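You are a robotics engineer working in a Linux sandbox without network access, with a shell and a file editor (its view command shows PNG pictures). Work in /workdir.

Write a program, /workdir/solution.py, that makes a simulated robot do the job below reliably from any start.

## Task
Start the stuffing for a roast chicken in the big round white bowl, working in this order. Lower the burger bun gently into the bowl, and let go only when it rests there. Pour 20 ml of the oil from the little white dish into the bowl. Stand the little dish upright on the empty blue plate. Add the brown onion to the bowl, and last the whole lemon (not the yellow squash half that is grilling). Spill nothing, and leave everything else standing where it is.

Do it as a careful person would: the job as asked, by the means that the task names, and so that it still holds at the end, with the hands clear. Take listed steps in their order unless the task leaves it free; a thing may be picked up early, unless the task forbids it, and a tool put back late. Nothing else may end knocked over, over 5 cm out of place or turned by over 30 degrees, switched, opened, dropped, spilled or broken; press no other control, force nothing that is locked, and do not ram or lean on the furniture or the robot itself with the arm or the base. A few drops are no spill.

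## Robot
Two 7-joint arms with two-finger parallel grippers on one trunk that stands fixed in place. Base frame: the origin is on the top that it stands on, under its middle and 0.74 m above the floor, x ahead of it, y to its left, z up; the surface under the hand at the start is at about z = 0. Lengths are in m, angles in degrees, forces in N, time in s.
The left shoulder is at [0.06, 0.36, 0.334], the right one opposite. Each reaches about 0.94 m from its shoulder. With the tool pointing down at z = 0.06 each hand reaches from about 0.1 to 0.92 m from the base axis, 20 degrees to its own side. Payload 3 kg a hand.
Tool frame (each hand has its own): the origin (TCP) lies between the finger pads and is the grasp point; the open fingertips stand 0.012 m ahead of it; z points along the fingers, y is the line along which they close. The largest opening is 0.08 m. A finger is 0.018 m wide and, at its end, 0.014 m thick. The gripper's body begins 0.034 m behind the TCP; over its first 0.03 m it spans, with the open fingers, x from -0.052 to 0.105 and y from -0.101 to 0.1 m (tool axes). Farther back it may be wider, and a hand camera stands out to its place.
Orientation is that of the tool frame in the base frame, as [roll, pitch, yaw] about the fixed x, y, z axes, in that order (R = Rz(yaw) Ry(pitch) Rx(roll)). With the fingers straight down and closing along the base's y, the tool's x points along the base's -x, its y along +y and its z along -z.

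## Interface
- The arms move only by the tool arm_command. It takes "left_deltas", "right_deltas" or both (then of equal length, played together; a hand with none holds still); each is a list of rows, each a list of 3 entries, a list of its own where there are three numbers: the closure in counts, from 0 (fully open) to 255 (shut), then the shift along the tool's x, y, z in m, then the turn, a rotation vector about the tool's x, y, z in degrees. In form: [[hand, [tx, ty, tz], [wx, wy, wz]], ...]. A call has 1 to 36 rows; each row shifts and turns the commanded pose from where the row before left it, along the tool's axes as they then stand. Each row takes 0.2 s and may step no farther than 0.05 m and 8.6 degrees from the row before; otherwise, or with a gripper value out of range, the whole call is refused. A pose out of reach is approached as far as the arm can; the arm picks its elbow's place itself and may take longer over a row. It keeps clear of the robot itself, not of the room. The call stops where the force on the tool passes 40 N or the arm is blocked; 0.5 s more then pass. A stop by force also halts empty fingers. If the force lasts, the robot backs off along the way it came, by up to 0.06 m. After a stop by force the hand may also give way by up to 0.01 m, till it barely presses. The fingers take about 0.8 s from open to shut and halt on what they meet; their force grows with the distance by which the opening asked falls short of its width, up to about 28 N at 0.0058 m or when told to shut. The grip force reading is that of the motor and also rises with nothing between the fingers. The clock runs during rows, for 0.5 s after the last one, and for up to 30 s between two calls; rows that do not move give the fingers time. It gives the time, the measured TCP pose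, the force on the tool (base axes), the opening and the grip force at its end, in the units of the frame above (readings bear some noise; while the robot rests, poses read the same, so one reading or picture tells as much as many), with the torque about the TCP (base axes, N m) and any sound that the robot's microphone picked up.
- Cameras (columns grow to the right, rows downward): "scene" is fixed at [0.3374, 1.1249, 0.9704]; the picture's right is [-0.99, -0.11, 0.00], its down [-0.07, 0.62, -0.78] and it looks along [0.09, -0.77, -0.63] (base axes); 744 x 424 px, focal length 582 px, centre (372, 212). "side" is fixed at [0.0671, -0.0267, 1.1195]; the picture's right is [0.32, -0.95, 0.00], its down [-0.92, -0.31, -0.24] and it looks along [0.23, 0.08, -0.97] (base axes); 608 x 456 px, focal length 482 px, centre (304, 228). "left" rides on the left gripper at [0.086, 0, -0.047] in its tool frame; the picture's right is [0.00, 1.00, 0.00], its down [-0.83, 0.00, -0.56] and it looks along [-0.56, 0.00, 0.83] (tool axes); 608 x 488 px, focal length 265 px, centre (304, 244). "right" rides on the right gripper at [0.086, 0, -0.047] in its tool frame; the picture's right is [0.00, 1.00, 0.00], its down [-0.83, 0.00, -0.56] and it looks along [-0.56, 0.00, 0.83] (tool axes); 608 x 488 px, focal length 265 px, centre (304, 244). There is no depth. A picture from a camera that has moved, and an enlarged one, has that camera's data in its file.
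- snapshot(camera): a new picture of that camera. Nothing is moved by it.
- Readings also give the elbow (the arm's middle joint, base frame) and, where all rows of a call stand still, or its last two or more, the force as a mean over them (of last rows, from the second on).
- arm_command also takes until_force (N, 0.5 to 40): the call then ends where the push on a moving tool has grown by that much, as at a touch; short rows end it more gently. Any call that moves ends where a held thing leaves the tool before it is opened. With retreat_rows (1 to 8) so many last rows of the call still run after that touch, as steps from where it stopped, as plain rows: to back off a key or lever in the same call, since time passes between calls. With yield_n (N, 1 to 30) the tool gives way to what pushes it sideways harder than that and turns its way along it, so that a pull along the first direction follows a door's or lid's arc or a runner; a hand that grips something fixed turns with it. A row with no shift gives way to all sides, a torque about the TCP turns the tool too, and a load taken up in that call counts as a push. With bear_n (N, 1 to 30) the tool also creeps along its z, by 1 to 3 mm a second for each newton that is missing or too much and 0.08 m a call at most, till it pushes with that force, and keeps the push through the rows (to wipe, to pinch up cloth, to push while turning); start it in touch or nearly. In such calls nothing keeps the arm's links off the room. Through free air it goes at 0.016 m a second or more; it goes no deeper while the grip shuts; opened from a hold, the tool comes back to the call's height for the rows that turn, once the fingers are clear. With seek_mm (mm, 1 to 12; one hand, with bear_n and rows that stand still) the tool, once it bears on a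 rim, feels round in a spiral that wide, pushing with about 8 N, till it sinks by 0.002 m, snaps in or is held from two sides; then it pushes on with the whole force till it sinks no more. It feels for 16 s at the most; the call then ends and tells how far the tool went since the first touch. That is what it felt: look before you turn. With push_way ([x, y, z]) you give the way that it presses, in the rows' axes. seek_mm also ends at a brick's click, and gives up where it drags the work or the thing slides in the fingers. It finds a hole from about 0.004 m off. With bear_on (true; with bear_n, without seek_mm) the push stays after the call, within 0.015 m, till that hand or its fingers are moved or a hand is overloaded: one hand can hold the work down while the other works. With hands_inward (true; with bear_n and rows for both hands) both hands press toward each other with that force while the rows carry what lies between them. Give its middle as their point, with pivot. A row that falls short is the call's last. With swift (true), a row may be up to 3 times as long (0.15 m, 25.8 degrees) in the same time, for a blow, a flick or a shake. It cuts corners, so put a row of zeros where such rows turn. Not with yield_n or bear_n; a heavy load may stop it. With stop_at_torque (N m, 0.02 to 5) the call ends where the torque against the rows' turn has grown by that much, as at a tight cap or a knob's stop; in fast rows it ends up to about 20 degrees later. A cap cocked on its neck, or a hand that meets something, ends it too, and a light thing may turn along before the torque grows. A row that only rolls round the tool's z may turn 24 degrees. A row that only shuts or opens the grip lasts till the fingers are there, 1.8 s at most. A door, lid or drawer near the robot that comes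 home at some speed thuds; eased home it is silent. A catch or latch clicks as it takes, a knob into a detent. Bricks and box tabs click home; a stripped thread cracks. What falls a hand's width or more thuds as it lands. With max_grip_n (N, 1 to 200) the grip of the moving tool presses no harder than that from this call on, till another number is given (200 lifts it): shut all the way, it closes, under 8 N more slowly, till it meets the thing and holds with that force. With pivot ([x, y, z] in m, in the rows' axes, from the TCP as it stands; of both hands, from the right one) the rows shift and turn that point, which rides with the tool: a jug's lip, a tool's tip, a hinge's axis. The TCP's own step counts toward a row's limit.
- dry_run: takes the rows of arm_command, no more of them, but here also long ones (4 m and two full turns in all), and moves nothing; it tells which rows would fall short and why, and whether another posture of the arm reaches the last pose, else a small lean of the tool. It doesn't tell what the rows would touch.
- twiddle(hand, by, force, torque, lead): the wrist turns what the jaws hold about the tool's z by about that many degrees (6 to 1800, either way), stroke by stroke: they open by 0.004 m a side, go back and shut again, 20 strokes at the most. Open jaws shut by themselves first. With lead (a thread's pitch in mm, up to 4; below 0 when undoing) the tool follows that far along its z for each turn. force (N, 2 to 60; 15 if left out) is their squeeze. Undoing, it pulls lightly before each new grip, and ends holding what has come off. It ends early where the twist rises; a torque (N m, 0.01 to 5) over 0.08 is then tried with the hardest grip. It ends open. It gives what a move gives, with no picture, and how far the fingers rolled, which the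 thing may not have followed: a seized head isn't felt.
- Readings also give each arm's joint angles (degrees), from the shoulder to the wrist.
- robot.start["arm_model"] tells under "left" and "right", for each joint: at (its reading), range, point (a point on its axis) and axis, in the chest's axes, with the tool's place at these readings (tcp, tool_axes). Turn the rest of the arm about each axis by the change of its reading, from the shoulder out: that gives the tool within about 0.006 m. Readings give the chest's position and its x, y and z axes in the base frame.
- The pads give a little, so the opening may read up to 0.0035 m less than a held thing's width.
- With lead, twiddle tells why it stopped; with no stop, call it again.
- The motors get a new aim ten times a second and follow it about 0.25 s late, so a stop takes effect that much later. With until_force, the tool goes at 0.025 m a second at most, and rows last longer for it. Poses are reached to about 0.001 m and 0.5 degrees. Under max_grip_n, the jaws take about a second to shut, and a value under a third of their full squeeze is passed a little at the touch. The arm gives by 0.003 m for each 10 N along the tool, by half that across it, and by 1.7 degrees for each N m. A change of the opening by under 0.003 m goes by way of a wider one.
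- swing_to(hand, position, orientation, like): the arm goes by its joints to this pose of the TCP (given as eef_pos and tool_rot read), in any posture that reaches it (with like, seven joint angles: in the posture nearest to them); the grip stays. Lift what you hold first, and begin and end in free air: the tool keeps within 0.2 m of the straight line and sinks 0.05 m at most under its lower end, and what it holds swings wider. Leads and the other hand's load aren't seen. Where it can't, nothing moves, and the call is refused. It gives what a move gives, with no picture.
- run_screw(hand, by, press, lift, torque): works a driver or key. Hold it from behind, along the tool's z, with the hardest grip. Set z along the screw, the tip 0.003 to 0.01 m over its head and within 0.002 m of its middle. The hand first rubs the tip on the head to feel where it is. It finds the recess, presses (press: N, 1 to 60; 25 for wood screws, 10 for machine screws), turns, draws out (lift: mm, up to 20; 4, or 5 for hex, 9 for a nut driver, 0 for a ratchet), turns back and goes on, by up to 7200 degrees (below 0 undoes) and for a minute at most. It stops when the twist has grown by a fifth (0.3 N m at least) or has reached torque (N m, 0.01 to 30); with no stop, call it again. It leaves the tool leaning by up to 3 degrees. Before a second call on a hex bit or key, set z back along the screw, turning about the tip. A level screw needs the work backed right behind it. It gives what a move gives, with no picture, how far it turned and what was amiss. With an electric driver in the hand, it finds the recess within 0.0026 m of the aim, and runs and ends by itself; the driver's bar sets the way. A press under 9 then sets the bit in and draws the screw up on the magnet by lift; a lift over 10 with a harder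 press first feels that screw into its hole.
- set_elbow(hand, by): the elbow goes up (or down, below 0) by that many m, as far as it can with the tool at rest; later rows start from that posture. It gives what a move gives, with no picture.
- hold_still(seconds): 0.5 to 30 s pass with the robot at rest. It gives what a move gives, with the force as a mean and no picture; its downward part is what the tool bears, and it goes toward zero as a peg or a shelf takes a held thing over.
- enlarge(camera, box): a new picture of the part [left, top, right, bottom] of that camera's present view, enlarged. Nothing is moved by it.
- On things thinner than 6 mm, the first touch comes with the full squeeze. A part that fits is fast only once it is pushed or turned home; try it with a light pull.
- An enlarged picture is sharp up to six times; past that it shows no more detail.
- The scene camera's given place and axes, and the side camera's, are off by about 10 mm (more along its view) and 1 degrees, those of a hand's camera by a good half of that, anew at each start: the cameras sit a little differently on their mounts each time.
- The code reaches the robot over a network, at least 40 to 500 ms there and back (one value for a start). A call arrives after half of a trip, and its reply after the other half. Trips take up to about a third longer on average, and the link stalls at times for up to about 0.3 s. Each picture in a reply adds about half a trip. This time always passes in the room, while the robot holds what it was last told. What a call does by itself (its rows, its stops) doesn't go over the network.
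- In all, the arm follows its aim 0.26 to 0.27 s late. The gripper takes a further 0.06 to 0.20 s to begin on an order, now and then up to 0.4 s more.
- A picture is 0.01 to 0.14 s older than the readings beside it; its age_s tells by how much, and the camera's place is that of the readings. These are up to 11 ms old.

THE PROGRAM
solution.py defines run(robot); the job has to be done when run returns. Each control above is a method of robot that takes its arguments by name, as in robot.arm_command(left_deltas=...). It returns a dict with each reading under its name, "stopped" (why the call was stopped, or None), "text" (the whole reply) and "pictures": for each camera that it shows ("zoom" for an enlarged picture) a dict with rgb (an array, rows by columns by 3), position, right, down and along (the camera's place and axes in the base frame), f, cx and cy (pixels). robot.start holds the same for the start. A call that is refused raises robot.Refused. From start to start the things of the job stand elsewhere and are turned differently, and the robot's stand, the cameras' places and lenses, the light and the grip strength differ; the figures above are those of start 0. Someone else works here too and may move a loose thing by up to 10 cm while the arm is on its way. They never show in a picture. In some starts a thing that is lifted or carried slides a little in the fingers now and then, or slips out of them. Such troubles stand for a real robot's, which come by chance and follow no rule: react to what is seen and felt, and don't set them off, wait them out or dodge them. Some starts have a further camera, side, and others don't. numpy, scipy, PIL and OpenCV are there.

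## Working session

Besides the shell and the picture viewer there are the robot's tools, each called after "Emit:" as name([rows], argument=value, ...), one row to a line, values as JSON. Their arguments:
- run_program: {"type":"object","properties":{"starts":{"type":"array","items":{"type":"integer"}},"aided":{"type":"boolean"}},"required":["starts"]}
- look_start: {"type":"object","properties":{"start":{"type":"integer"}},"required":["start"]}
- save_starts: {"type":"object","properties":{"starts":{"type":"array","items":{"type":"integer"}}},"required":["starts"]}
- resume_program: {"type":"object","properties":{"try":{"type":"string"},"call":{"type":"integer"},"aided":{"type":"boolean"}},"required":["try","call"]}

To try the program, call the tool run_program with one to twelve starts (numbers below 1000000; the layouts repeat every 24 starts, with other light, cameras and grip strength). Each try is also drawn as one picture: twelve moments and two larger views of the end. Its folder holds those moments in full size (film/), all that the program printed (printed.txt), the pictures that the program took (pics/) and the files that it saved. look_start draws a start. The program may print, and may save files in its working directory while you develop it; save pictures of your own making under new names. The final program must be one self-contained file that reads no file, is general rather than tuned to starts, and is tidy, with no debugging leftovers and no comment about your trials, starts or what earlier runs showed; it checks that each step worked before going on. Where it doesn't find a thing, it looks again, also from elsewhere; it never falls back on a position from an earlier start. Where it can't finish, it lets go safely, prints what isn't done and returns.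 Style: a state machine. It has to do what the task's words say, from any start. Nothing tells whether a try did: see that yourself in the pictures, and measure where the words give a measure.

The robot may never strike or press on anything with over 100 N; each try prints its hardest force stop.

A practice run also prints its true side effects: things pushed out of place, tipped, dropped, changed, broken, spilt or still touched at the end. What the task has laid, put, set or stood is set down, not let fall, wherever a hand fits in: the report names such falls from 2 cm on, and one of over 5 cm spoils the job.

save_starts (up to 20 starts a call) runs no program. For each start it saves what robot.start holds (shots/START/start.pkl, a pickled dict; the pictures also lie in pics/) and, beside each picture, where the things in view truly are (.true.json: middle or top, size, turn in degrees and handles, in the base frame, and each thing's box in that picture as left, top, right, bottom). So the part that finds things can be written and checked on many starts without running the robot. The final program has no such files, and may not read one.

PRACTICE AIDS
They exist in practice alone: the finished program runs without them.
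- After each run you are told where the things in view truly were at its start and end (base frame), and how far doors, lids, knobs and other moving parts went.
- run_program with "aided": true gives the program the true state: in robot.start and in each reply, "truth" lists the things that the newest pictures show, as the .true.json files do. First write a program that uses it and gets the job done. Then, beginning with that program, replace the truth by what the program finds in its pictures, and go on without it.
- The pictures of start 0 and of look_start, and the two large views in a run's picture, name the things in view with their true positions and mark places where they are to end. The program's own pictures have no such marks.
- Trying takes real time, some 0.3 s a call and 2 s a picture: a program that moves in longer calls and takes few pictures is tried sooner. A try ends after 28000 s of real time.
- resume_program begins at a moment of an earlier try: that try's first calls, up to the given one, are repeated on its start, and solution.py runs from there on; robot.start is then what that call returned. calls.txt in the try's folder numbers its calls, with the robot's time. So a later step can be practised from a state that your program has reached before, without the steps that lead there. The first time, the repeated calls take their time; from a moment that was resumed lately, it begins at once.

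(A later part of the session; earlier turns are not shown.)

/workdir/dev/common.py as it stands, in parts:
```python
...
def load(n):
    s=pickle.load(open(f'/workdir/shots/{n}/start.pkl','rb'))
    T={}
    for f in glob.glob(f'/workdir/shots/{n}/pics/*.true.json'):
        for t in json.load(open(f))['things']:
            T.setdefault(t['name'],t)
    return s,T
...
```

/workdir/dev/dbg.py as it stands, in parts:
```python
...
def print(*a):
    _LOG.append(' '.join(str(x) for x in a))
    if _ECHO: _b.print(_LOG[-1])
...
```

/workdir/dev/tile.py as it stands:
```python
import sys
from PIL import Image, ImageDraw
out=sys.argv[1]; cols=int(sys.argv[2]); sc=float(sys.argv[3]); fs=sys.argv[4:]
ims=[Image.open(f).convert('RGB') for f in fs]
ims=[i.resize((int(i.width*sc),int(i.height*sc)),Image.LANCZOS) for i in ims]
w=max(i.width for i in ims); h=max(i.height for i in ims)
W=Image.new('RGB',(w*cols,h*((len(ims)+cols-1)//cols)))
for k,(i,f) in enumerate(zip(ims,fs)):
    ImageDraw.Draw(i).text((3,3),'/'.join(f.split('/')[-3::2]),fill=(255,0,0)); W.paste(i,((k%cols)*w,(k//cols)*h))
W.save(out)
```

```bash
cd /workdir && cat dev/hist.py && for s in 17 18; do echo "=== $s"; grep -n -v '^    #' runs/026_start$s/log.txt | cut -c1-170 | sed -n 1,110p; done
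```

```text
import re,sys
# in-hand history + events of runs
for d in sys.argv[1:]:
    print('##',d); last=None;prev=None
    for l in open(d+'/log.txt').read().split('\n'):
        m=re.match(r'\s+#(\d+) (\d+)s (\w+) . (\S+) gap ([\d.]+)',l)
        if m: last=m.groups()
        m=re.search(r'truth (\w+).*?(tilt \d+)? inhand\((\S+)\)',l)
        if m:
            v=[int(x) for x in m.group(3).split(',')]; cur=(m.group(1),v)
            if prev is None or cur[0]!=prev[0] or max(abs(a-b) for a,b in zip(v,prev[1]))>2: print('  ',*last,*m.groups()); prev=cur
        if re.search('MOVED|NOT SEEN|DRY|CRASH|== (recover|seek|give)|^[a-z_]+: ',l): print('  ',l.strip()[:150])
=== 17
1:== survey #0 t=0 todo=['bun']
9:== pick #19 t=24 todo=['bun']
13:   look bun #23 at(370,29,140) q1.00 err(0,1,2) 
14:   plan right best 0.05 took 0.05 end (396,-3,143) (40,0,78)
17:   look bun #27 at(370,29,140) q1.00 err(0,1,2) 
20:   look bun #30 at(370,29,140) q1.00 err(0,1,2) 
27:      truth bun (370,28,138)->(373,28,209)  inhand(-2,-5,41)
28:== lay_bun #36 t=71 todo=['bun']
29:   plan right best 0.05 took 0.05 end (567,-371,71) (-40,0,30)
31:      truth bun (373,28,209)->(596,-339,194)  inhand(0,-5,41)
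33:   look bowl #40 at(605,-328,0) q0.75 err(-1,0,0) 
35:      truth bun (596,-339,194)->(591,-347,108)  inhand(-1,-4,42)
37:   look bowl #43 at(605,-329,0) q0.61 err(-1,-1,0) 
39:      truth bun (591,-347,108)->(588,-350,62)  inhand(-1,-5,42)
41:      truth bun (588,-350,62)->(585,-354,44)  inhand(-1,10,38)
44:      TRUTH bun (585,-354,44)->(588,-350,44)  
46:      TRUTH bun (588,-350,44)->(590,-348,43)  
50:      TRUTH bun (590,-348,43)->(586,-351,35)  
52:== inspect #52 t=112 todo=['bun']
54:   look bun #54 at(583,-352,37) q0.88 err(-3,-1,2) 
55:== pick #54 t=113 todo=['oil']
59:   look dish #58 at(339,-501,0) q1.00 err(-1,0,0) 
60:   plan right best 0.52 took 0.52 end (380,-493,29) (-80,0,-16)
63:   look dish #62 at(339,-501,0) q0.99 err(-1,0,0) 
66:   look dish #65 at(338,-502,0) q0.96 err(-2,-1,0) 
79:pick: the fingers did not shut snugly on the dish
80:== recover #77 t=149 todo=['oil']
88:== survey #84 t=169 todo=['oil']
96:== pick #103 t=192 todo=['oil']
100:   look dish #107 at(337,-502,0) q1.00 err(-1,0,0) 
101:   plan right best 0.53 took 0.53 end (316,-537,29) (-30,0,16)
104:   look dish #111 at(337,-501,0) q0.99 err(-1,1,0) 
107:   look dish #114 at(338,-500,0) q0.95 err(0,2,0) 
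110:pick: stopped in row 1 (right hand): the held thing left the tool; the commanded pose is now the measured one
111:== recover #116 t=227 todo=['oil']
114:      TRUTH dish (340,-501,15)->(331,-511,109) tilt 5 
116:      TRUTH dish (331,-511,109)->(399,-569,432) tilt 20 
118:      TRUTH dish (399,-569,432)->(414,-618,471) tilt 21 
121:      TRUTH dish (414,-618,471)->(392,-255,435) tilt 36 
122:== survey #122 t=245 todo=['oil']
124:      TRUTH dish (392,-255,435)->(540,-142,15) tilt 180 
125:      TRUTH lemon (365,-278,29)->(349,-249,31)  
132:survey: not found: dish
133:== recover #141 t=268 todo=['oil']
139:== survey #146 t=292 todo=['oil']
147:survey: not found: dish
148:== recover #165 t=314 todo=['oil']
154:== survey #170 t=338 todo=['oil']
162:survey: not found: dish
163:== recover #189 t=361 todo=['oil']
169:== survey #194 t=384 todo=['oil']
177:survey: not found: dish
178:== recover #213 t=405 todo=['oil']
184:== survey #218 t=429 todo=['oil']
192:survey: not found: dish
193:== give_up #237 t=450 todo=['oil']
194:== finish #237 t=450 todo=['oil']
197:Not done: the oil is not poured; the dish is not on the plate; the onion is not in the bowl; the lemon is not in the bowl
=== 18
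1:== survey #0 t=0 todo=['bun']
9:== pick #19 t=26 todo=['bun']
13:   look bun #23 at(369,128,139) q1.00 err(-1,0,1) 
14:   plan left best 0.04 took 0.04 end (362,88,142) (-10,0,78)
17:   look bun #27 at(369,128,139) q1.00 err(-1,0,1) 
20:   look bun #30 at(370,127,139) q1.00 err(0,-1,1) 
29:      truth bun (370,128,138)->(371,125,208)  inhand(-2,-5,41)
30:== lay_bun #38 t=78 todo=['bun']
31:   plan left best 0.04 took 0.04 end (487,-189,71) (-60,0,30)
33:      truth bun (371,125,208)->(525,-171,196)  inhand(-2,-5,42)
35:   look bowl #43 at(537,-160,0) q0.90 err(-3,1,0) 
37:      truth bun (525,-171,196)->(517,-172,106)  inhand(-1,-5,42)
39:   look bowl #46 at(536,-162,0) q0.75 err(-4,-1,0) 
41:      truth bun (517,-172,106)->(513,-174,60)  inhand(-1,-5,42)
43:      truth bun (513,-174,60)->(510,-176,44)  inhand(-1,11,38)
46:      TRUTH bun (510,-176,44)->(516,-174,44)  
50:      TRUTH bun (516,-174,44)->(518,-172,45)  
52:      TRUTH bun (518,-172,45)->(515,-177,35)  
54:== inspect #55 t=121 todo=['bun']
56:   look bun #57 at(513,-176,35) q0.94 err(-2,1,0) 
57:== pick #57 t=122 todo=['oil']
61:   look dish #61 at(344,-404,0) q1.00 err(-1,1,0) 
62:   plan left best 0.51 took 0.51 end (358,-366,29) (-200,0,16)
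65:   look dish #65 at(344,-403,0) q1.00 err(-1,2,0) 
68:   look dish #68 at(343,-403,0) q0.94 err(-2,2,0) 
71:      TRUTH dish (345,-405,15)->(343,-402,15)  
72:pick: stopped in row 1 (left hand): the held thing left the tool; the commanded pose is now the measured one
73:== recover #70 t=147 todo=['oil']
80:== survey #76 t=167 todo=['oil']
88:== pick #95 t=192 todo=['oil']
92:   look dish #99 at(341,-401,0) q1.00 err(-2,1,0) 
93:   plan left best 0.65 took 0.65 end (355,-362,29) (-20,0,-16)
96:   look dish #103 at(338,-400,0) q1.00 err(-5,2,0) 
99:   look dish #106 at(335,-398,0) q0.93 err(-8,4,0) 
102:      TRUTH dish (343,-402,15)->(331,-395,15) tilt 1 
104:      TRUTH dish (331,-395,15)->(335,-397,15) tilt 1 
107:      truth dish (335,-397,15)->(336,-396,94) tilt 1 inhand(0,-34,25)
108:   watch #112 true(0,-34,26) tilt 1 held(1,-38,33) tilt 3.1 oil [45.4]
109:== put_back #112 t=236 todo=['oil']
112:      truth dish (336,-396,94)->(336,-396,25) tilt 1 inhand(0,-34,25)
114:      truth dish (336,-396,25)->(336,-397,15)  inhand(0,-34,25)
118:== pick #118 t=252 todo=['oil']
123:   look dish #123 at(332,-396,-6) q1.00 err(-4,1,0) 
124:   plan right best 0.79 took 0.79 end (373,-389,29) (-80,0,-16)
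127:   look dish #127 at(334,-399,-6) q1.00 err(-2,-2,0) 
130:   look dish #130 at(343,-385,0) q0.65 err(7,12,0) MOVED(9,13,6)
132:== pick #131 t=278 todo=['oil']
136:   look dish #135 at(334,-396,0) q1.00 err(-2,1,0) MOVED(-10,-10,0)
137:   plan right best 0.77 took 0.77 end (374,-389,29) (-80,0,-16)
140:   look dish #139 at(337,-395,0) q1.00 err(1,2,0) 
143:   look dish #142 at(336,-397,0) q0.96 err(0,0,0) 
149:      truth dish (336,-397,15)->(390,-377,15)  inhand(10,41,88)
150:pick: the dish is not between the fingers
151:== recover #147 t=312 todo=['oil']
159:== survey #154 t=333 todo=['oil']
167:== pick #173 t=358 todo=['oil']
171:   look dish #177 at(389,-376,0) q1.00 err(-1,1,0) 
172:   plan right best 0.82 took 0.82 end (427,-362,29) (110,0,16)
175:   look dish #181 at(389,-376,0) q1.00 err(-1,1,0) 
178:   look dish #185 NOT SEEN
181:   look dish #188 at(389,-376,0) q0.99 err(-1,1,0) 
188:      truth dish (390,-377,15)->(390,-376,94) tilt 1 inhand(0,34,25)
189:   watch #195 true(0,34,25) tilt 1 held(-1,36,25) tilt 0.1 oil [11.9]
190:== pour #195 t=413 todo=['oil']
191:   plan right best 0.12 took 0.12 end (520,-199,139) (-40,0,-13)
193:      truth dish (390,-376,94)->(522,-190,185) tilt 1 inhand(0,34,25)
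195:      truth dish (522,-190,185)->(538,-175,174) tilt 1 inhand(0,34,25)
197:   watch #200 true(0,34,25) tilt 1 held(-1,36,25) tilt 0.1 oil [17.5]
198:   look bowl #200 at(538,-160,0) q0.83 err(-2,1,0) 
200:      truth dish (538,-175,174)->(539,-176,95) tilt 1 inhand(1,34,25)
202:   watch #203 true(0,33,25) tilt 1 held(-1,36,25) tilt 0.1 oil [18.2]
203:   look bowl #203 at(538,-161,0) q0.66 err(-2,0,0) 
205:      truth dish (539,-176,95)->(538,-177,102) tilt 18 inhand(0,34,25)
207:      truth dish (538,-177,102)->(538,-177,109) tilt 33 inhand(0,34,25)
210:      truth dish (538,-177,109)->(541,-176,93) tilt 1 inhand(0,34,26)
212:   watch #209 true(0,34,25) tilt 1 held(-1,36,25) tilt 0.3 oil [13.9]
213:== stand_dish #209 t=460 todo=['dish']
214:   plan right best 0.02 took 0.02 end (598,85,35) (-50,0,16)
216:      truth dish (541,-176,93)->(628,111,154) tilt 1 inhand(0,34,25)
218:   watch #213 true(0,34,25) tilt 1 held(-1,36,25) tilt 0.4 oil [14.4]
219:   look plate #213 at(630,110,0) q0.90 err(0,0,0) 
221:      truth dish (628,111,154)->(630,110,70) tilt 1 inhand(0,34,29)
223:   watch #216 true(0,34,28) tilt 1 held(0,35,29) tilt 1.5 oil [14.7]
224:   look plate #216 at(631,110,0) q0.79 err(1,0,0) 
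226:      truth dish (630,110,70)->(631,110,33)  inhand(1,34,28)
228:      truth dish (631,110,33)->(631,110,22) tilt 1 inhand(0,34,28)
232:== inspect #221 t=486 todo=['dish']
234:   look dish #223 at(630,111,6) q1.00 err(-1,0,0) 
235:== pick #223 t=488 todo=['onion']
239:   look onion #227 at(249,392,28) q1.00 err(-1,0,2) 
240:   plan right best 0.38 took 0.38 end (252,389,31) (-50,42,0)
243:   look onion #231 at(250,391,28) q1.00 err(0,-1,2) 
246:   look onion #234 at(249,391,28) q1.00 err(-1,-1,2) 
249:      TRUTH onion (250,392,39)->(247,390,39)  
252:      truth onion (247,390,39)->(247,391,119)  inhand(10,-1,-2)
253:== add #238 t=522 todo=['onion']
254:   plan right best 0.30 took 0.30 end (585,-141,56) (180,0,0)
256:      truth onion (247,391,119)->(417,45,325) tilt 20 inhand(10,-1,-2)
258:      truth onion (417,45,325)->(594,-141,218) tilt 43 inhand(11,0,-1)
260:      truth onion (594,-141,218)->(594,-142,201) tilt 43 inhand(10,0,0)
262:   look bowl #244 at(539,-161,0) q0.89 err(-1,0,0) 
264:      truth onion (594,-142,201)->(594,-141,91) tilt 44 inhand(11,0,0)
266:   look bowl #248 at(538,-160,0) q0.60 err(-2,1,0) 
268:      truth onion (594,-141,91)->(595,-141,69) tilt 44 inhand(11,1,0)
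270:      truth onion (595,-141,69)->(596,-141,60) tilt 44 inhand(11,1,0)
272:      TRUTH onion (596,-141,60)->(590,-140,56) tilt 41 
275:== inspect #253 t=558 todo=['onion']
277:   look onion #255 at(583,-141,52) q0.81 err(-7,-1,9) 
278:== pick #255 t=559 todo=['lemon']
283:   look lemon #260 at(295,-250,29) q1.00 err(0,0,0) 
```

```bash
cd /workdir && sed -n '66,87p;107,116p' runs/026_start17/log.txt | cut -c1-200; echo; sed -n '68,78p;99,117p;143,156p' runs/026_start18/log.txt | cut -c1-200; echo; for s in 6 9 14 16; do echo "== $s"; grep -A14 'look dish' runs/026_start$s/log.txt | grep -B9 -A1 'truth dish' | head -11 | cut -c1-150; done
```

```text
   look dish #65 at(338,-502,0) q0.96 err(-2,-1,0) 
    #66 132s arm_ r (379,-495,28) gap 19.1/0.1 F[-0.7, 0.8, 0.4] J(-33,16,9,154,-27,26,82)  
    #67 134s arm_ r (379,-495,28) gap 7.8/11.1 F[-0.18, 0.1, 0.25] J(-33,16,9,154,-27,26,82)  
    #68 134s arm_ r (379,-495,28) gap 7.8/10.4 F[-0.1, 0.1, 0.08] J(-33,16,9,154,-27,26,82)  
    #69 137s hold r (379,-495,28) gap 7.8/11.0 F[-0.1, 0.27, 0.14] J(-33,16,9,154,-27,26,82)  
    #70 138s arm_ r (379,-495,28) gap 7.8/10.6 F[-0.31, 0.17, 0.3] J(-33,16,9,154,-27,26,82)  
    #71 140s hold r (379,-495,28) gap 7.8/10.0 F[0.15, 0.24, 0.04] J(-33,16,9,154,-27,26,82)  
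    #72 141s arm_ r (379,-495,28) gap 7.8/10.6 F[0.05, -0.31, 0.22] J(-33,16,9,154,-27,26,82)  
    #73 143s hold r (379,-495,28) gap 7.8/10.7 F[0.06, 0.1, 0.13] J(-33,16,9,154,-27,26,82)  
    #74 144s arm_ r (379,-495,28) gap 7.8/10.3 F[0.27, 0.27, 0.0] J(-33,16,9,154,-27,26,82)  
    #75 146s hold r (379,-495,28) gap 7.8/9.9 F[-0.21, -0.03, 0.16] J(-33,16,9,154,-27,26,82)  
    #76 147s arm_ r (379,-495,28) gap 7.8/10.1 F[-0.06, -0.09, 0.19] J(-33,16,9,154,-27,26,82)  
    #77 149s hold r (379,-495,28) gap 7.8/9.9 F[0.1, 0.13, 0.38] J(-33,16,9,154,-27,26,82)  
pick: the fingers did not shut snugly on the dish
== recover #77 t=149 todo=['oil']
    #78 150s hold r (379,-495,28) gap 7.8/10.3 F[-0.06, 0.04, 0.38] J(-33,16,9,154,-27,26,82)  
    #79 151s arm_ r (379,-495,28) gap 20.0/0.1 F[-0.12, 0.27, -0.27] J(-33,16,9,154,-27,26,82)  
    #80 155s arm_ r (390,-494,127) gap 20.0/0.1 F[-0.3, -0.5, -0.7] J(-33,-2,14,155,-11,42,70)  
    #81 157s arm_ r (432,-511,461) gap 20.0/0.1 F[-0.2, -0.9, 0.3] J(-31,-29,7,128,4,81,54)  
    #82 162s swin r (445,-630,500) gap 20.0/0.1 F[-0.1, 0.0, -0.3] J(-35,-15,-2,110,4,87,-112)  
    #83 165s swin l (621,210,460) gap 79.9/0.1 F[-0.3, 1.1, -0.2] J(12,20,3,71,-1,110,1)  
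    #84 169s swin r (413,-285,460) gap 20.0/0.1 F[0.0, 0.1, 0.2] J(11,-16,1,114,0,111,0)  
   look dish #114 at(338,-500,0) q0.95 err(0,2,0) 
    #115 225s arm_ r (317,-535,28) gap 19.5/0.1 F[-0.5, 0.1, 0.5] J(-13,14,-16,160,73,21,-71)  
    #116 227s arm_ r (317,-535,29) gap 4.5/0.7 F[0.0, 0.43, 0.73] J(-13,14,-16,160,73,21,-71) STOP stopped in row 1 (right hand): the held thing left the tool; the commanded pose is now the measured o
pick: stopped in row 1 (right hand): the held thing left the tool; the commanded pose is now the measured one
== recover #116 t=227 todo=['oil']
    #117 228s hold r (317,-535,29) gap 4.5/1.0 F[-0.13, 0.17, 1.22] J(-13,14,-16,160,73,21,-71)  
    #118 231s arm_ r (311,-544,127) gap 5.1/2.9 F[0.8, 0.7, -1.2] J(-20,-13,-21,169,24,28,-32)  
      TRUTH dish (340,-501,15)->(331,-511,109) tilt 5 
    #119 234s arm_ r (382,-597,460) gap 5.1/2.7 F[0.3, -0.1, -1.5] J(-30,-29,-5,128,-2,80,-4)  
      TRUTH dish (331,-511,109)->(399,-569,432) tilt 20 

   look dish #68 at(343,-403,0) q0.94 err(-2,2,0) 
    #69 145s arm_ l (357,-364,28) gap 20.5/0.2 F[-0.5, -0.5, -0.4] J(50,65,23,71,-14,36,-132)  
    #70 147s arm_ l (357,-364,29) gap 5.2/0.1 F[-0.24, -0.09, -0.08] J(50,64,23,71,-14,36,-131) STOP stopped in row 1 (left hand): the held thing left the tool; the commanded pose is now the measured 
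      TRUTH dish (345,-405,15)->(343,-402,15)  
pick: stopped in row 1 (left hand): the held thing left the tool; the commanded pose is now the measured one
== recover #70 t=147 todo=['oil']
    #71 149s hold l (357,-364,30) gap 5.2/0.9 F[-0.18, -0.03, 0.91] J(50,64,23,71,-14,36,-131)  
    #72 152s arm_ l (360,-353,127) gap 4.7/0.0 F[0.1, 0.0, 0.1] J(46,52,26,79,-13,41,-131)  
    #73 155s arm_ l (350,-186,460) gap 4.7/0.0 F[-0.7, 0.4, -0.1] J(33,12,33,86,-7,83,-134)  
    #74 158s swin l (502,520,500) gap 4.7/0.0 F[0.1, -0.1, 1.2] J(-19,-15,-2,110,4,86,-107)  
    #75 163s swin l (620,210,460) gap 4.7/0.1 F[-0.3, -0.4, 0.2] J(13,19,3,71,-1,110,0)  
   look dish #106 at(335,-398,0) q0.93 err(-8,4,0) 
    #107 226s arm_ l (348,-359,29) gap 19.6/0.0 F[0.9, 0.6, -0.4] J(67,60,0,74,19,36,32)  
    #108 228s arm_ l (349,-359,29) gap 5.3/0.4 F[-0.14, -0.19, 0.71] J(67,60,0,74,19,36,32)  
      TRUTH dish (343,-402,15)->(331,-395,15) tilt 1 
    #109 230s arm_ l (349,-359,30) gap 3.1/7.4 F[-0.05, 0.18, 0.8] J(67,60,0,74,19,36,32)  
      TRUTH dish (331,-395,15)->(335,-397,15) tilt 1 
    #110 232s hold l (349,-359,30) gap 3.1/8.3 F[-0.4, -0.01, 0.29] J(67,60,0,74,19,36,32)  
    #111 236s arm_ l (349,-359,108) gap 3.1/8.3 F[0.7, 0.2, -0.8] J(67,51,0,78,18,41,34)  
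      truth dish (335,-397,15)->(336,-396,94) tilt 1 inhand(0,-34,25)
   watch #112 true(0,-34,26) tilt 1 held(1,-38,33) tilt 3.1 oil [45.4]
== put_back #112 t=236 todo=['oil']
    #113 240s arm_ l (350,-359,108) gap 3.5/7.4 F[-0.1, -0.1, -1.8] J(68,51,-2,78,19,41,34)  
    #114 244s arm_ l (350,-358,40) gap 3.5/7.7 F[-0.2, 0.1, -1.0] J(67,58,0,75,19,37,32)  
      truth dish (336,-396,94)->(336,-396,25) tilt 1 inhand(0,-34,25)
    #115 247s arm_ l (349,-359,29) gap 3.1/7.9 F[0.0, 0.7, 0.4] J(67,60,0,74,19,36,32) STOP stopped in row 12 (left hand): the force on the tool changed by as much as was asked; the commanded pose now
      truth dish (336,-396,25)->(336,-397,15)  inhand(0,-34,25)
    #116 248s arm_ l (349,-359,29) gap 19.3/0.1 F[0.11, 0.22, 0.25] J(67,60,0,74,19,36,32)  
    #117 250s arm_ l (354,-349,69) gap 19.3/0.1 F[0.1, 0.0, -0.5] J(66,54,0,79,19,37,32)  
    #118 252s arm_ l (354,-350,158) gap 19.3/0.1 F[0.1, 0.6, 0.1] J(66,45,-1,81,17,44,35)  
   look dish #142 at(336,-397,0) q0.96 err(0,0,0) 
    #143 301s arm_ r (375,-390,30) gap 20.1/0.0 F[0.1, -0.5, -0.2] J(-16,14,9,158,-16,24,89)  
    #144 303s arm_ r (375,-390,30) gap 5.0/0.8 F[0.05, -0.13, 0.0] J(-16,14,9,158,-16,24,88)  
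    #145 305s arm_ r (375,-390,30) gap 4.4/7.2 F[0.07, 0.01, 0.2] J(-16,14,9,158,-16,24,88)  
    #146 307s hold r (375,-390,30) gap 4.4/7.8 F[-0.07, -0.16, 0.03] J(-16,14,9,158,-16,24,88)  
    #147 312s arm_ r (377,-390,110) gap 0.0/20.0 F[-0.4, 0.8, -0.1] J(-16,-4,12,160,-5,39,80) STOP stopped in row 14 (right hand): the held thing left the tool; the commanded pose is now the measured 
      truth dish (336,-397,15)->(390,-377,15)  inhand(10,41,88)
pick: the dish is not between the fingers
== recover #147 t=312 todo=['oil']
    #148 313s hold r (377,-390,110) gap 0.0/19.5 F[0.01, 0.07, -0.01] J(-16,-4,12,160,-5,39,80)  
    #149 314s arm_ r (377,-390,110) gap 20.0/0.1 F[0.09, 0.15, -0.1] J(-16,-4,12,160,-5,39,80)  
    #150 318s arm_ r (388,-388,208) gap 20.0/0.0 F[-1.0, -0.2, 0.1] J(-14,-18,11,156,0,58,76)  
    #151 320s arm_ r (458,-394,460) gap 20.0/0.1 F[-0.6, 0.1, -0.4] J(-14,-29,7,128,3,80,72)  
    #152 326s swin r (445,-630,500) gap 20.0/0.2 F[0.6, 0.3, -0.2] J(-36,-15,-1,110,4,87,-112)  

== 6
   look dish #63 at(412,-255,0) q1.00 err(-1,0,0) 
    #64 140s arm_ r (422,-304,61) gap 20.3/0.0 F[0.1, -0.7, 1.0] J(20,10,-10,156,53,22,-50)  
    #65 142s hold r (422,-304,62) gap 20.3/0.0 F[0.0, -0.17, -0.04] J(20,10,-10,156,53,22,-50)  
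   look dish #66 at(413,-254,0) q0.96 err(0,1,0) 
    #67 145s arm_ r (419,-294,29) gap 20.3/0.2 F[-0.6, 0.7, -0.4] J(19,17,-6,153,64,20,-58)  
    #68 147s arm_ r (419,-294,29) gap 6.4/0.6 F[0.06, 0.28, 0.25] J(19,17,-6,153,63,20,-58)  
    #69 149s arm_ r (419,-294,29) gap 3.9/9.9 F[0.07, 0.26, 0.63] J(19,17,-6,153,63,20,-58)  
    #70 151s hold r (419,-294,29) gap 3.9/10.1 F[-0.2, -0.09, 0.24] J(19,17,-6,153,63,20,-58)  
    #71 155s arm_ r (419,-295,110) gap 3.9/10.3 F[1.1, 0.4, -1.5] J(20,-1,-12,160,38,27,-36)  
      truth dish (413,-255,15)->(412,-256,95)  inhand(0,34,25)
   watch #72 true(0,33,25) tilt 0 held(-1,35,25) tilt 0.1 oil [36.2]
== 9
   look dish #69 at(452,-92,0) q1.00 err(-1,0,0) 
    #70 143s arm_ r (426,-47,63) gap 19.4/0.1 F[0.1, 0.3, -0.3] J(30,22,12,135,-40,33,46)  
    #71 144s hold r (426,-47,63) gap 19.4/0.1 F[-0.18, -0.14, -0.28] J(30,22,12,135,-40,33,46)  
   look dish #72 at(453,-92,0) q0.96 err(0,0,0) 
    #73 147s arm_ r (433,-57,28) gap 19.4/0.0 F[0.1, 0.2, -0.1] J(30,27,9,134,-44,30,49)  
    #74 150s arm_ r (433,-56,29) gap 3.2/13.4 F[0.01, -0.18, 0.48] J(30,27,9,134,-44,30,49)  
    #75 151s arm_ r (433,-56,29) gap 3.1/8.9 F[-0.06, -0.56, 3.23] J(30,27,9,134,-44,30,49)  
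    #76 154s hold r (433,-56,29) gap 3.1/8.9 F[-0.27, -0.29, 3.13] J(30,27,9,134,-44,30,49)  
    #77 157s arm_ r (433,-55,108) gap 3.0/8.2 F[0.0, -0.2, -0.8] J(27,15,14,137,-34,37,40)  
      truth dish (453,-92,15)->(453,-90,93) tilt 1 inhand(0,-34,25)
   watch #78 true(0,-35,25) tilt 1 held(0,-35,25) tilt 0.2 oil [38.6]
== 14
    #71 133s arm_ r (425,-229,28) gap 7.7/6.8 F[0.08, 0.59, 1.7] J(7,19,7,149,-84,15,46)  
    #72 135s hold r (425,-229,28) gap 7.7/6.9 F[-0.24, 0.38, 1.54] J(7,19,7,149,-84,15,46)  
    #73 136s arm_ r (425,-229,28) gap 7.7/7.2 F[0.22, 0.45, 1.68] J(7,19,7,149,-84,15,46)  
    #74 138s hold r (425,-229,28) gap 7.7/6.6 F[-0.18, 0.28, 1.17] J(7,19,7,149,-84,15,46)  
    #75 139s arm_ r (425,-229,28) gap 7.7/6.6 F[0.08, 0.37, 1.58] J(7,19,7,149,-84,15,46)  
    #76 141s hold r (425,-229,28) gap 7.7/6.8 F[0.03, 0.36, 1.38] J(7,19,7,149,-84,15,46)  
    #77 142s arm_ r (425,-229,28) gap 6.0/0.1 F[0.02, 0.1, 0.73] J(7,19,7,149,-84,15,46)  
    #78 144s hold r (425,-229,29) gap 4.6/12.1 F[0.11, -0.26, 2.99] J(6,19,7,150,-84,15,45)  
    #79 147s arm_ r (425,-229,108) gap 4.7/12.2 F[-0.4, 0.3, -0.7] J(3,2,14,159,-51,18,16)  
      truth dish (456,-256,15)->(455,-255,94)  inhand(0,-34,24)
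   watch #80 true(0,-35,24) tilt 0 held(0,-35,25) tilt 0.2 oil [35.]
== 16
    #65 122s arm_ r (357,-29,64) gap 20.0/0.0 F[-0.4, -0.5, 0.1] J(54,18,-4,140,-20,34,-122)  
    #66 123s hold r (357,-29,64) gap 20.0/0.1 F[0.05, 0.11, 0.1] J(54,18,-4,140,-20,34,-122)  
   look dish #67 at(364,-80,0) q0.92 err(-2,0,0) 
    #68 125s arm_ r (357,-39,27) gap 20.0/0.1 F[-0.5, -0.5, 0.4] J(54,24,-4,140,-22,29,-120)  
    #69 127s arm_ r (356,-39,28) gap 6.0/0.4 F[-0.16, -0.01, 0.67] J(54,24,-4,140,-22,29,-120)  
      TRUTH dish (366,-80,15)->(363,-79,17) tilt 6 
    #70 128s arm_ r (356,-38,28) gap 4.3/6.2 F[-0.38, -1.06, 2.45] J(54,24,-4,139,-22,30,-120)  
    #71 130s hold r (356,-38,29) gap 4.5/6.6 F[-0.62, -1.11, 3.37] J(54,24,-4,139,-22,30,-120)  
    #72 134s arm_ r (357,-39,107) gap 4.0/7.1 F[-0.6, 0.3, -0.9] J(52,11,-2,142,-19,40,-124)  
      truth dish (363,-79,17)->(365,-78,93)  inhand(1,34,25)
   watch #73 true(1,35,25) tilt 0 held(0,37,25) tilt 0.3 oil [40.6]
```

```bash
cd /workdir && ls runs/026_start18/pics | tr '\n' ' '; python3 dev/tile.py /tmp/a.png 3 0.8 runs/026_start18/pics/{061,065,068,099,103,106}_left.png runs/026_start18/pics/{135,139,142}_right.png
```

```text
000_left.json 000_left.png 000_right.json 000_right.png 000_scene.json 000_scene.png 000_side.json 000_side.png 003_left.json 003_left.png 004_right.json 004_right.png 007_left.json 007_left.png 008_right.json 008_right.png 010_left.json 010_left.png 011_right.json 011_right.png 014_left.json 014_left.png 015_right.json 015_right.png 018_left.json 018_left.png 019_right.json 019_right.png 021_left.json 021_left.png 022_right.json 022_right.png 029_left.json 029_left.png 034_left.json 034_left.png 038_left.json 038_left.png 054_left.json 054_left.png 055_right.json 055_right.png 058_left.json 058_left.png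 073_left.json 073_left.png 078_left.json 078_left.png 083_left.json 083_left.png 086_left.json 086_left.png 100_left.json 100_left.png 101_right.json 101_right.png 103_left.json 103_left.png 104_right.json 104_right.png 107_left.json 107_left.png 108_right.json 108_right.png 110_left.json 110_left.png 111_right.json 111_right.png 114_left.json 114_left.png 115_right.json 115_right.png 117_left.json 117_left.png 118_right.json 118_right.png 123_left.json 123_left.png 128_left.json 128_left.png 131_left.json 131_left.png 138_left.json 138_left.png 151_right.json 151_right.png 155_right.json 155_right.png 159_right.json 159_right.png 164_right.json 164_right.png 169_right.json 169_right.png 172_right.json 172_right.png 189_left.json 189_left.png 190_right.json 190_right.png 192_left.json 192_left.png 193_right.json 193_right.png 195_left.json 195_left.png 196_right.json 196_right.png 199_left.json 199_left.png 200_right.json 200_right.png 202_left.json 202_left.png 203_right.json 203_right.png 205_left.json 205_left.png 206_right.json 206_right.png 211_right.json 211_right.png 215_right.json 215_right.png 218_right.json 218_right.png 219_left.json 219_left.png 223_right.json 223_right.png 230_right.json 230_right.png 236_right.json 236_right.png 239_right.json 239_right.png 246_right.json 246_right.png 250_right.json 250_right.png 253_right.json 253_right.png 261_right.json 261_right.png 265_right.json 265_right.png 270_right.json 270_right.png 273_right.json 273_right.png 284_right.json 284_right.png 287_right.json 287_right.png 288_left.json 288_left.png 295_right.json 295_right.png 301_left.json 301_left.png 305_left.json 305_left.png 308_left.json 308_left.png 317_left.json 317_left.png 320_left.json 320_left.png 327_left.json 327_left.png Traceback (most recent call last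):
  File "/workdir/dev/tile.py", line 4, in <module>
    ims=[Image.open(f).convert('RGB') for f in fs]
         ~~~~~~~~~~^^^
    fp = builtins.open(filename, "rb")
FileNotFoundError: [Errno 2] No such file or directory: 'runs/026_start18/pics/061_left.png'
```

View /tmp/a.png

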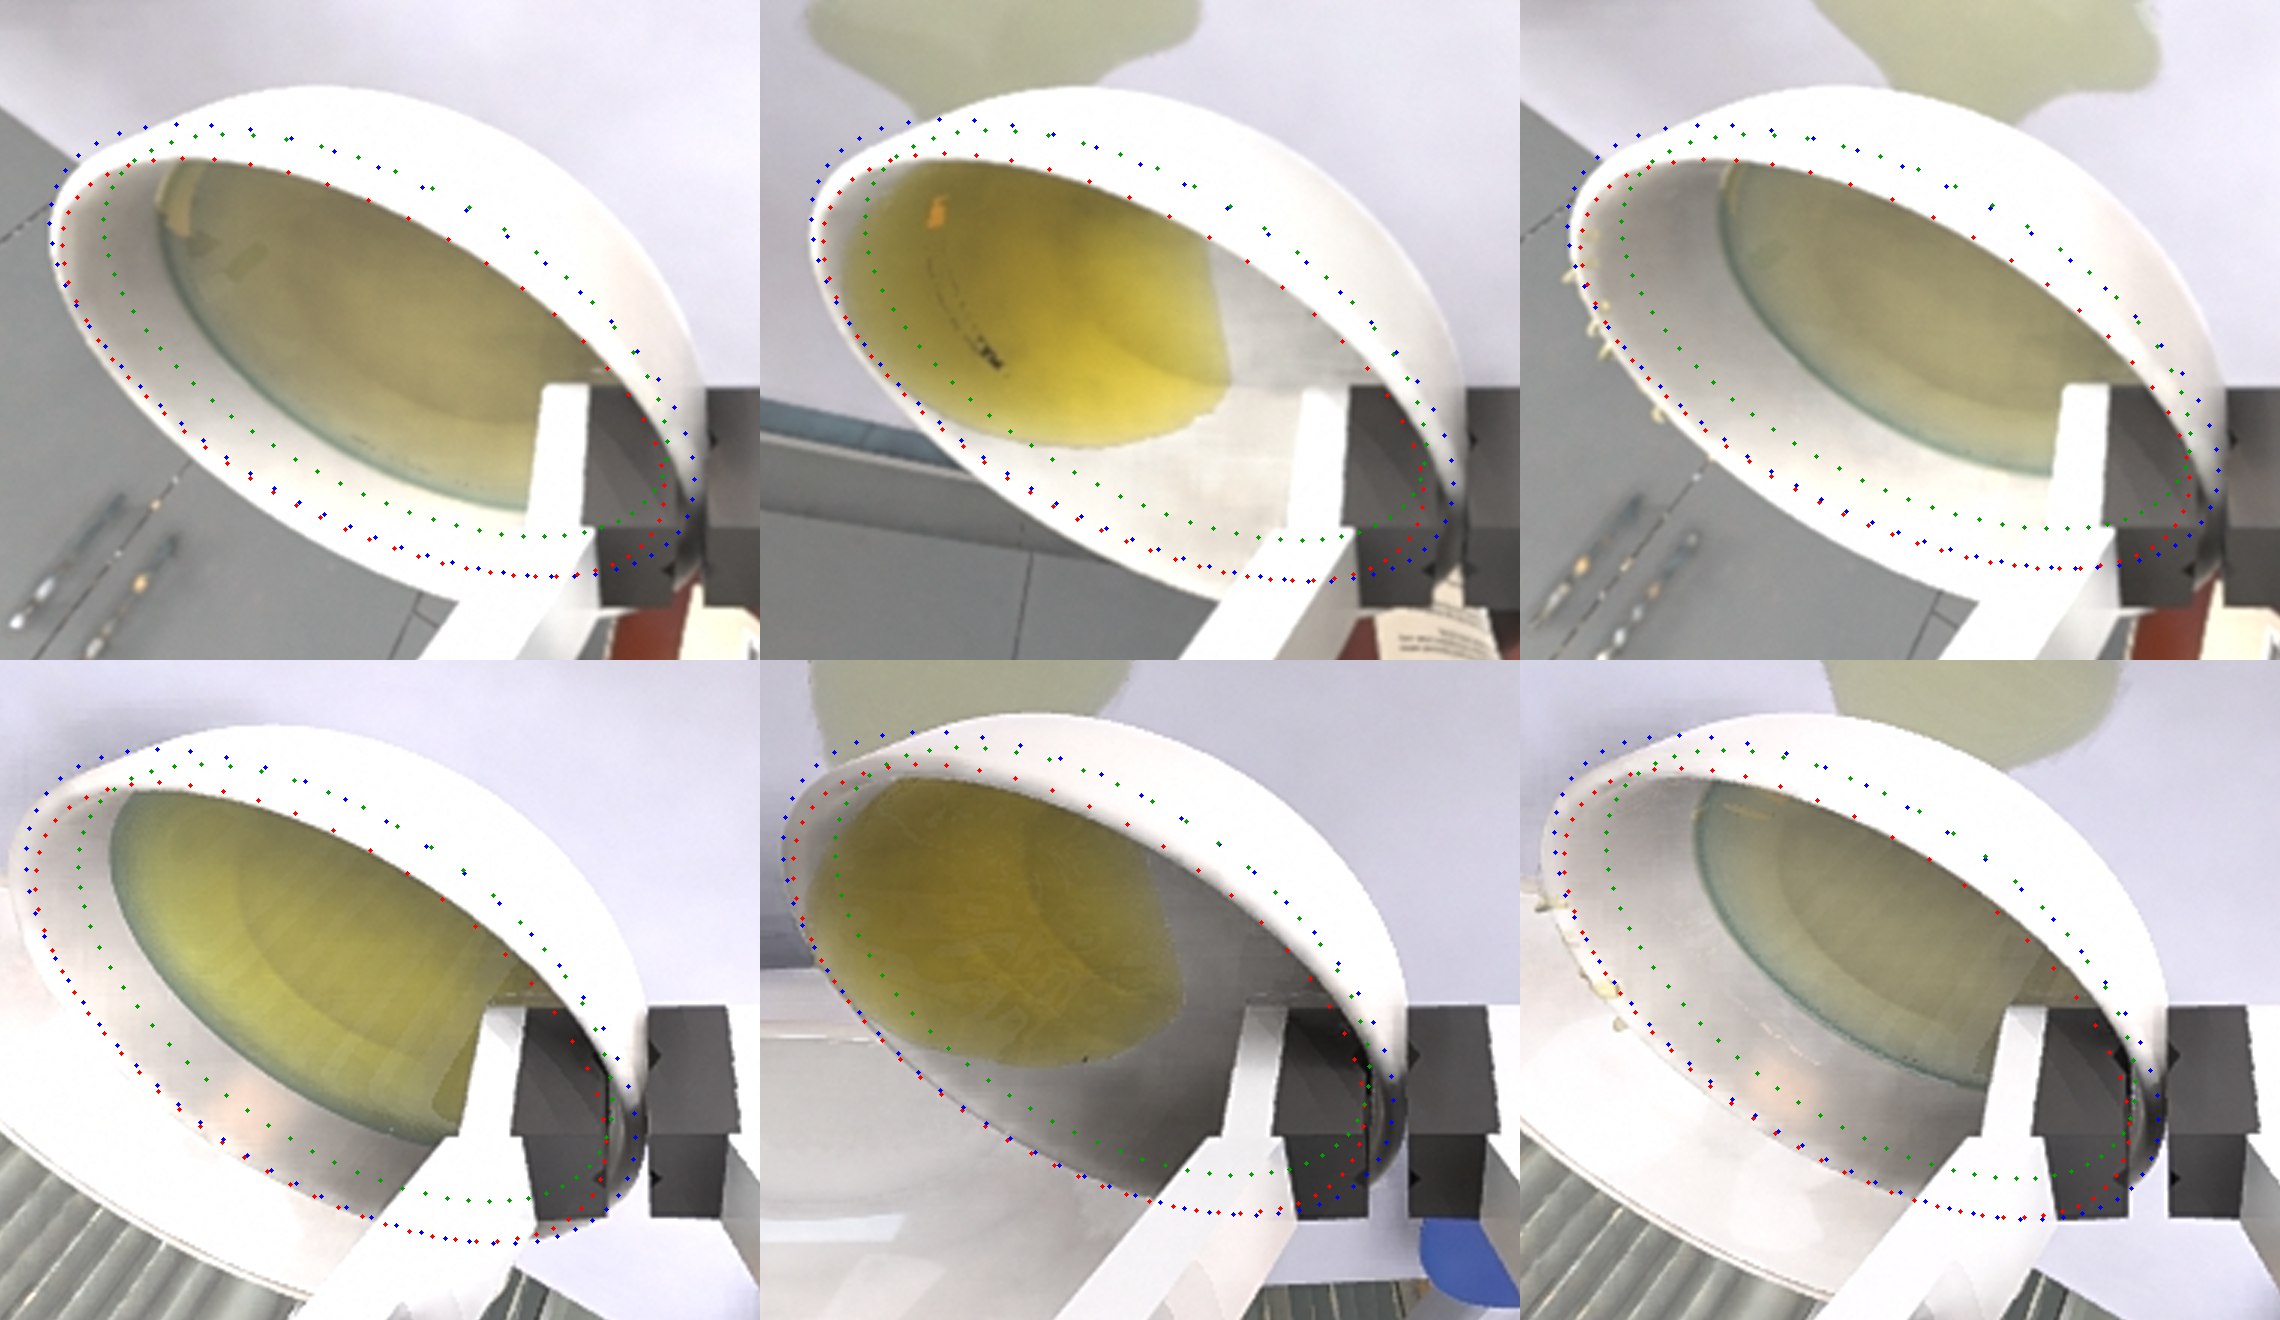

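```bash
cd /workdir
python3 dev/hist.py runs/026_start{6,9,14,16} | cut -c1-120; ls runs/026_start18; sed -n 1,5p runs/026_start18/calls.txt | cut -c1-300; grep -n 'left the tool' runs/026_start18/calls.txt | cut -c1-400; python3 - <<'E'
import json,glob
for f in glob.glob('/workdir/shots/18/pics/*side*.true.json')+glob.glob('/workdir/shots/18/pics/*scene*.true.json'):
    for t in json.load(open(f))['things']:
        if 'dish' in t['name']: print(t)
E
```

```text
## runs/026_start6
   36 77 arm_ (346,46,223) 23.0 bun None -1,-6,42
   46 104 arm_ (571,-273,71) 22.9 bun None -1,11,38
   71 155 arm_ (419,-295,110) 3.9 dish None 0,34,25
   114 259 arm_ (212,234,111) 71.4 onion None 7,1,-3
   119 273 arm_ (641,-188,92) 70.8 onion tilt 41 4,1,-1
   144 329 arm_ (276,-122,113) 53.8 lemon None -2,0,4
## runs/026_start9
   42 79 arm_ (371,185,222) 19.6 bun None 2,-5,41
   51 105 arm_ (612,-148,71) 18.4 bun None 1,11,37
   77 157 arm_ (433,-55,108) 3.0 dish tilt 1 0,-34,25
   93 207 arm_ (593,195,169) 2.7 dish tilt 1 0,-34,29
   121 263 arm_ (317,361,112) 71.9 onion None 9,1,-1
   look onion #137 at(696,-81,50) q0.94 err(1,6,10) MOVED(-1,-9,-9)
   153 336 arm_ (258,104,114) 53.9 lemon None -1,0,5
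## runs/026_start14
   38 67 arm_ (365,87,223) 18.4 bun None 1,-5,41
   47 92 arm_ (603,-200,71) 18.4 bun None 1,11,38
   79 147 arm_ (425,-229,108) 4.7 dish None 0,-34,24
   122 238 arm_ (281,336,112) 71.7 onion None 8,-1,-1
   125 253 arm_ (702,-248,197) 70.2 onion tilt 40 6,-2,2
   152 299 arm_ (420,-68,112) 54.2 lemon None 1,0,3
## runs/026_start16
   38 67 arm_ (351,153,224) 22.4 bun None 0,-5,41
   47 90 arm_ (627,-158,73) 18.9 bun None -1,9,37
   72 134 arm_ (357,-39,107) 4.0 dish None 1,34,25
   DRY: right hand would fall short: row 12 (row 12: the arm would meet the robot's body; short by 0.046 m and 0.0 degre
   117 226 arm_ (200,226,114) 71.8 onion None 6,1,-1
   149 285 arm_ (395,-210,113) 54.2 lemon None 0,0,4
   look lemon #163 at(525,-134,52) q0.81 err(-1,-1,7) MOVED(5,9,-19)
calls.txt
cases.pkl
film
film.png
log.txt
pics
printed.txt
solution.py
1 1.3 s arm_command
2 3.2 s arm_command
3 3.5 s snapshot
4 4.1 s snapshot
5 7.3 s arm_command
{'name': 'white oil dish', 'centre': [0.345, -0.405, 0.015], 'size': [0.085, 0.083, 0.03], 'yaw': -153.0, 'tilt': 0, 'foot_top_z': [0.0, 0.03], 'box': [340, 360, 364, 388]}
{'name': 'white oil dish', 'centre': [0.345, -0.405, 0.015], 'size': [0.085, 0.083, 0.03], 'yaw': -153.0, 'tilt': 0, 'foot_top_z': [0.0, 0.03], 'box': [383, 119, 409, 137]}
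```

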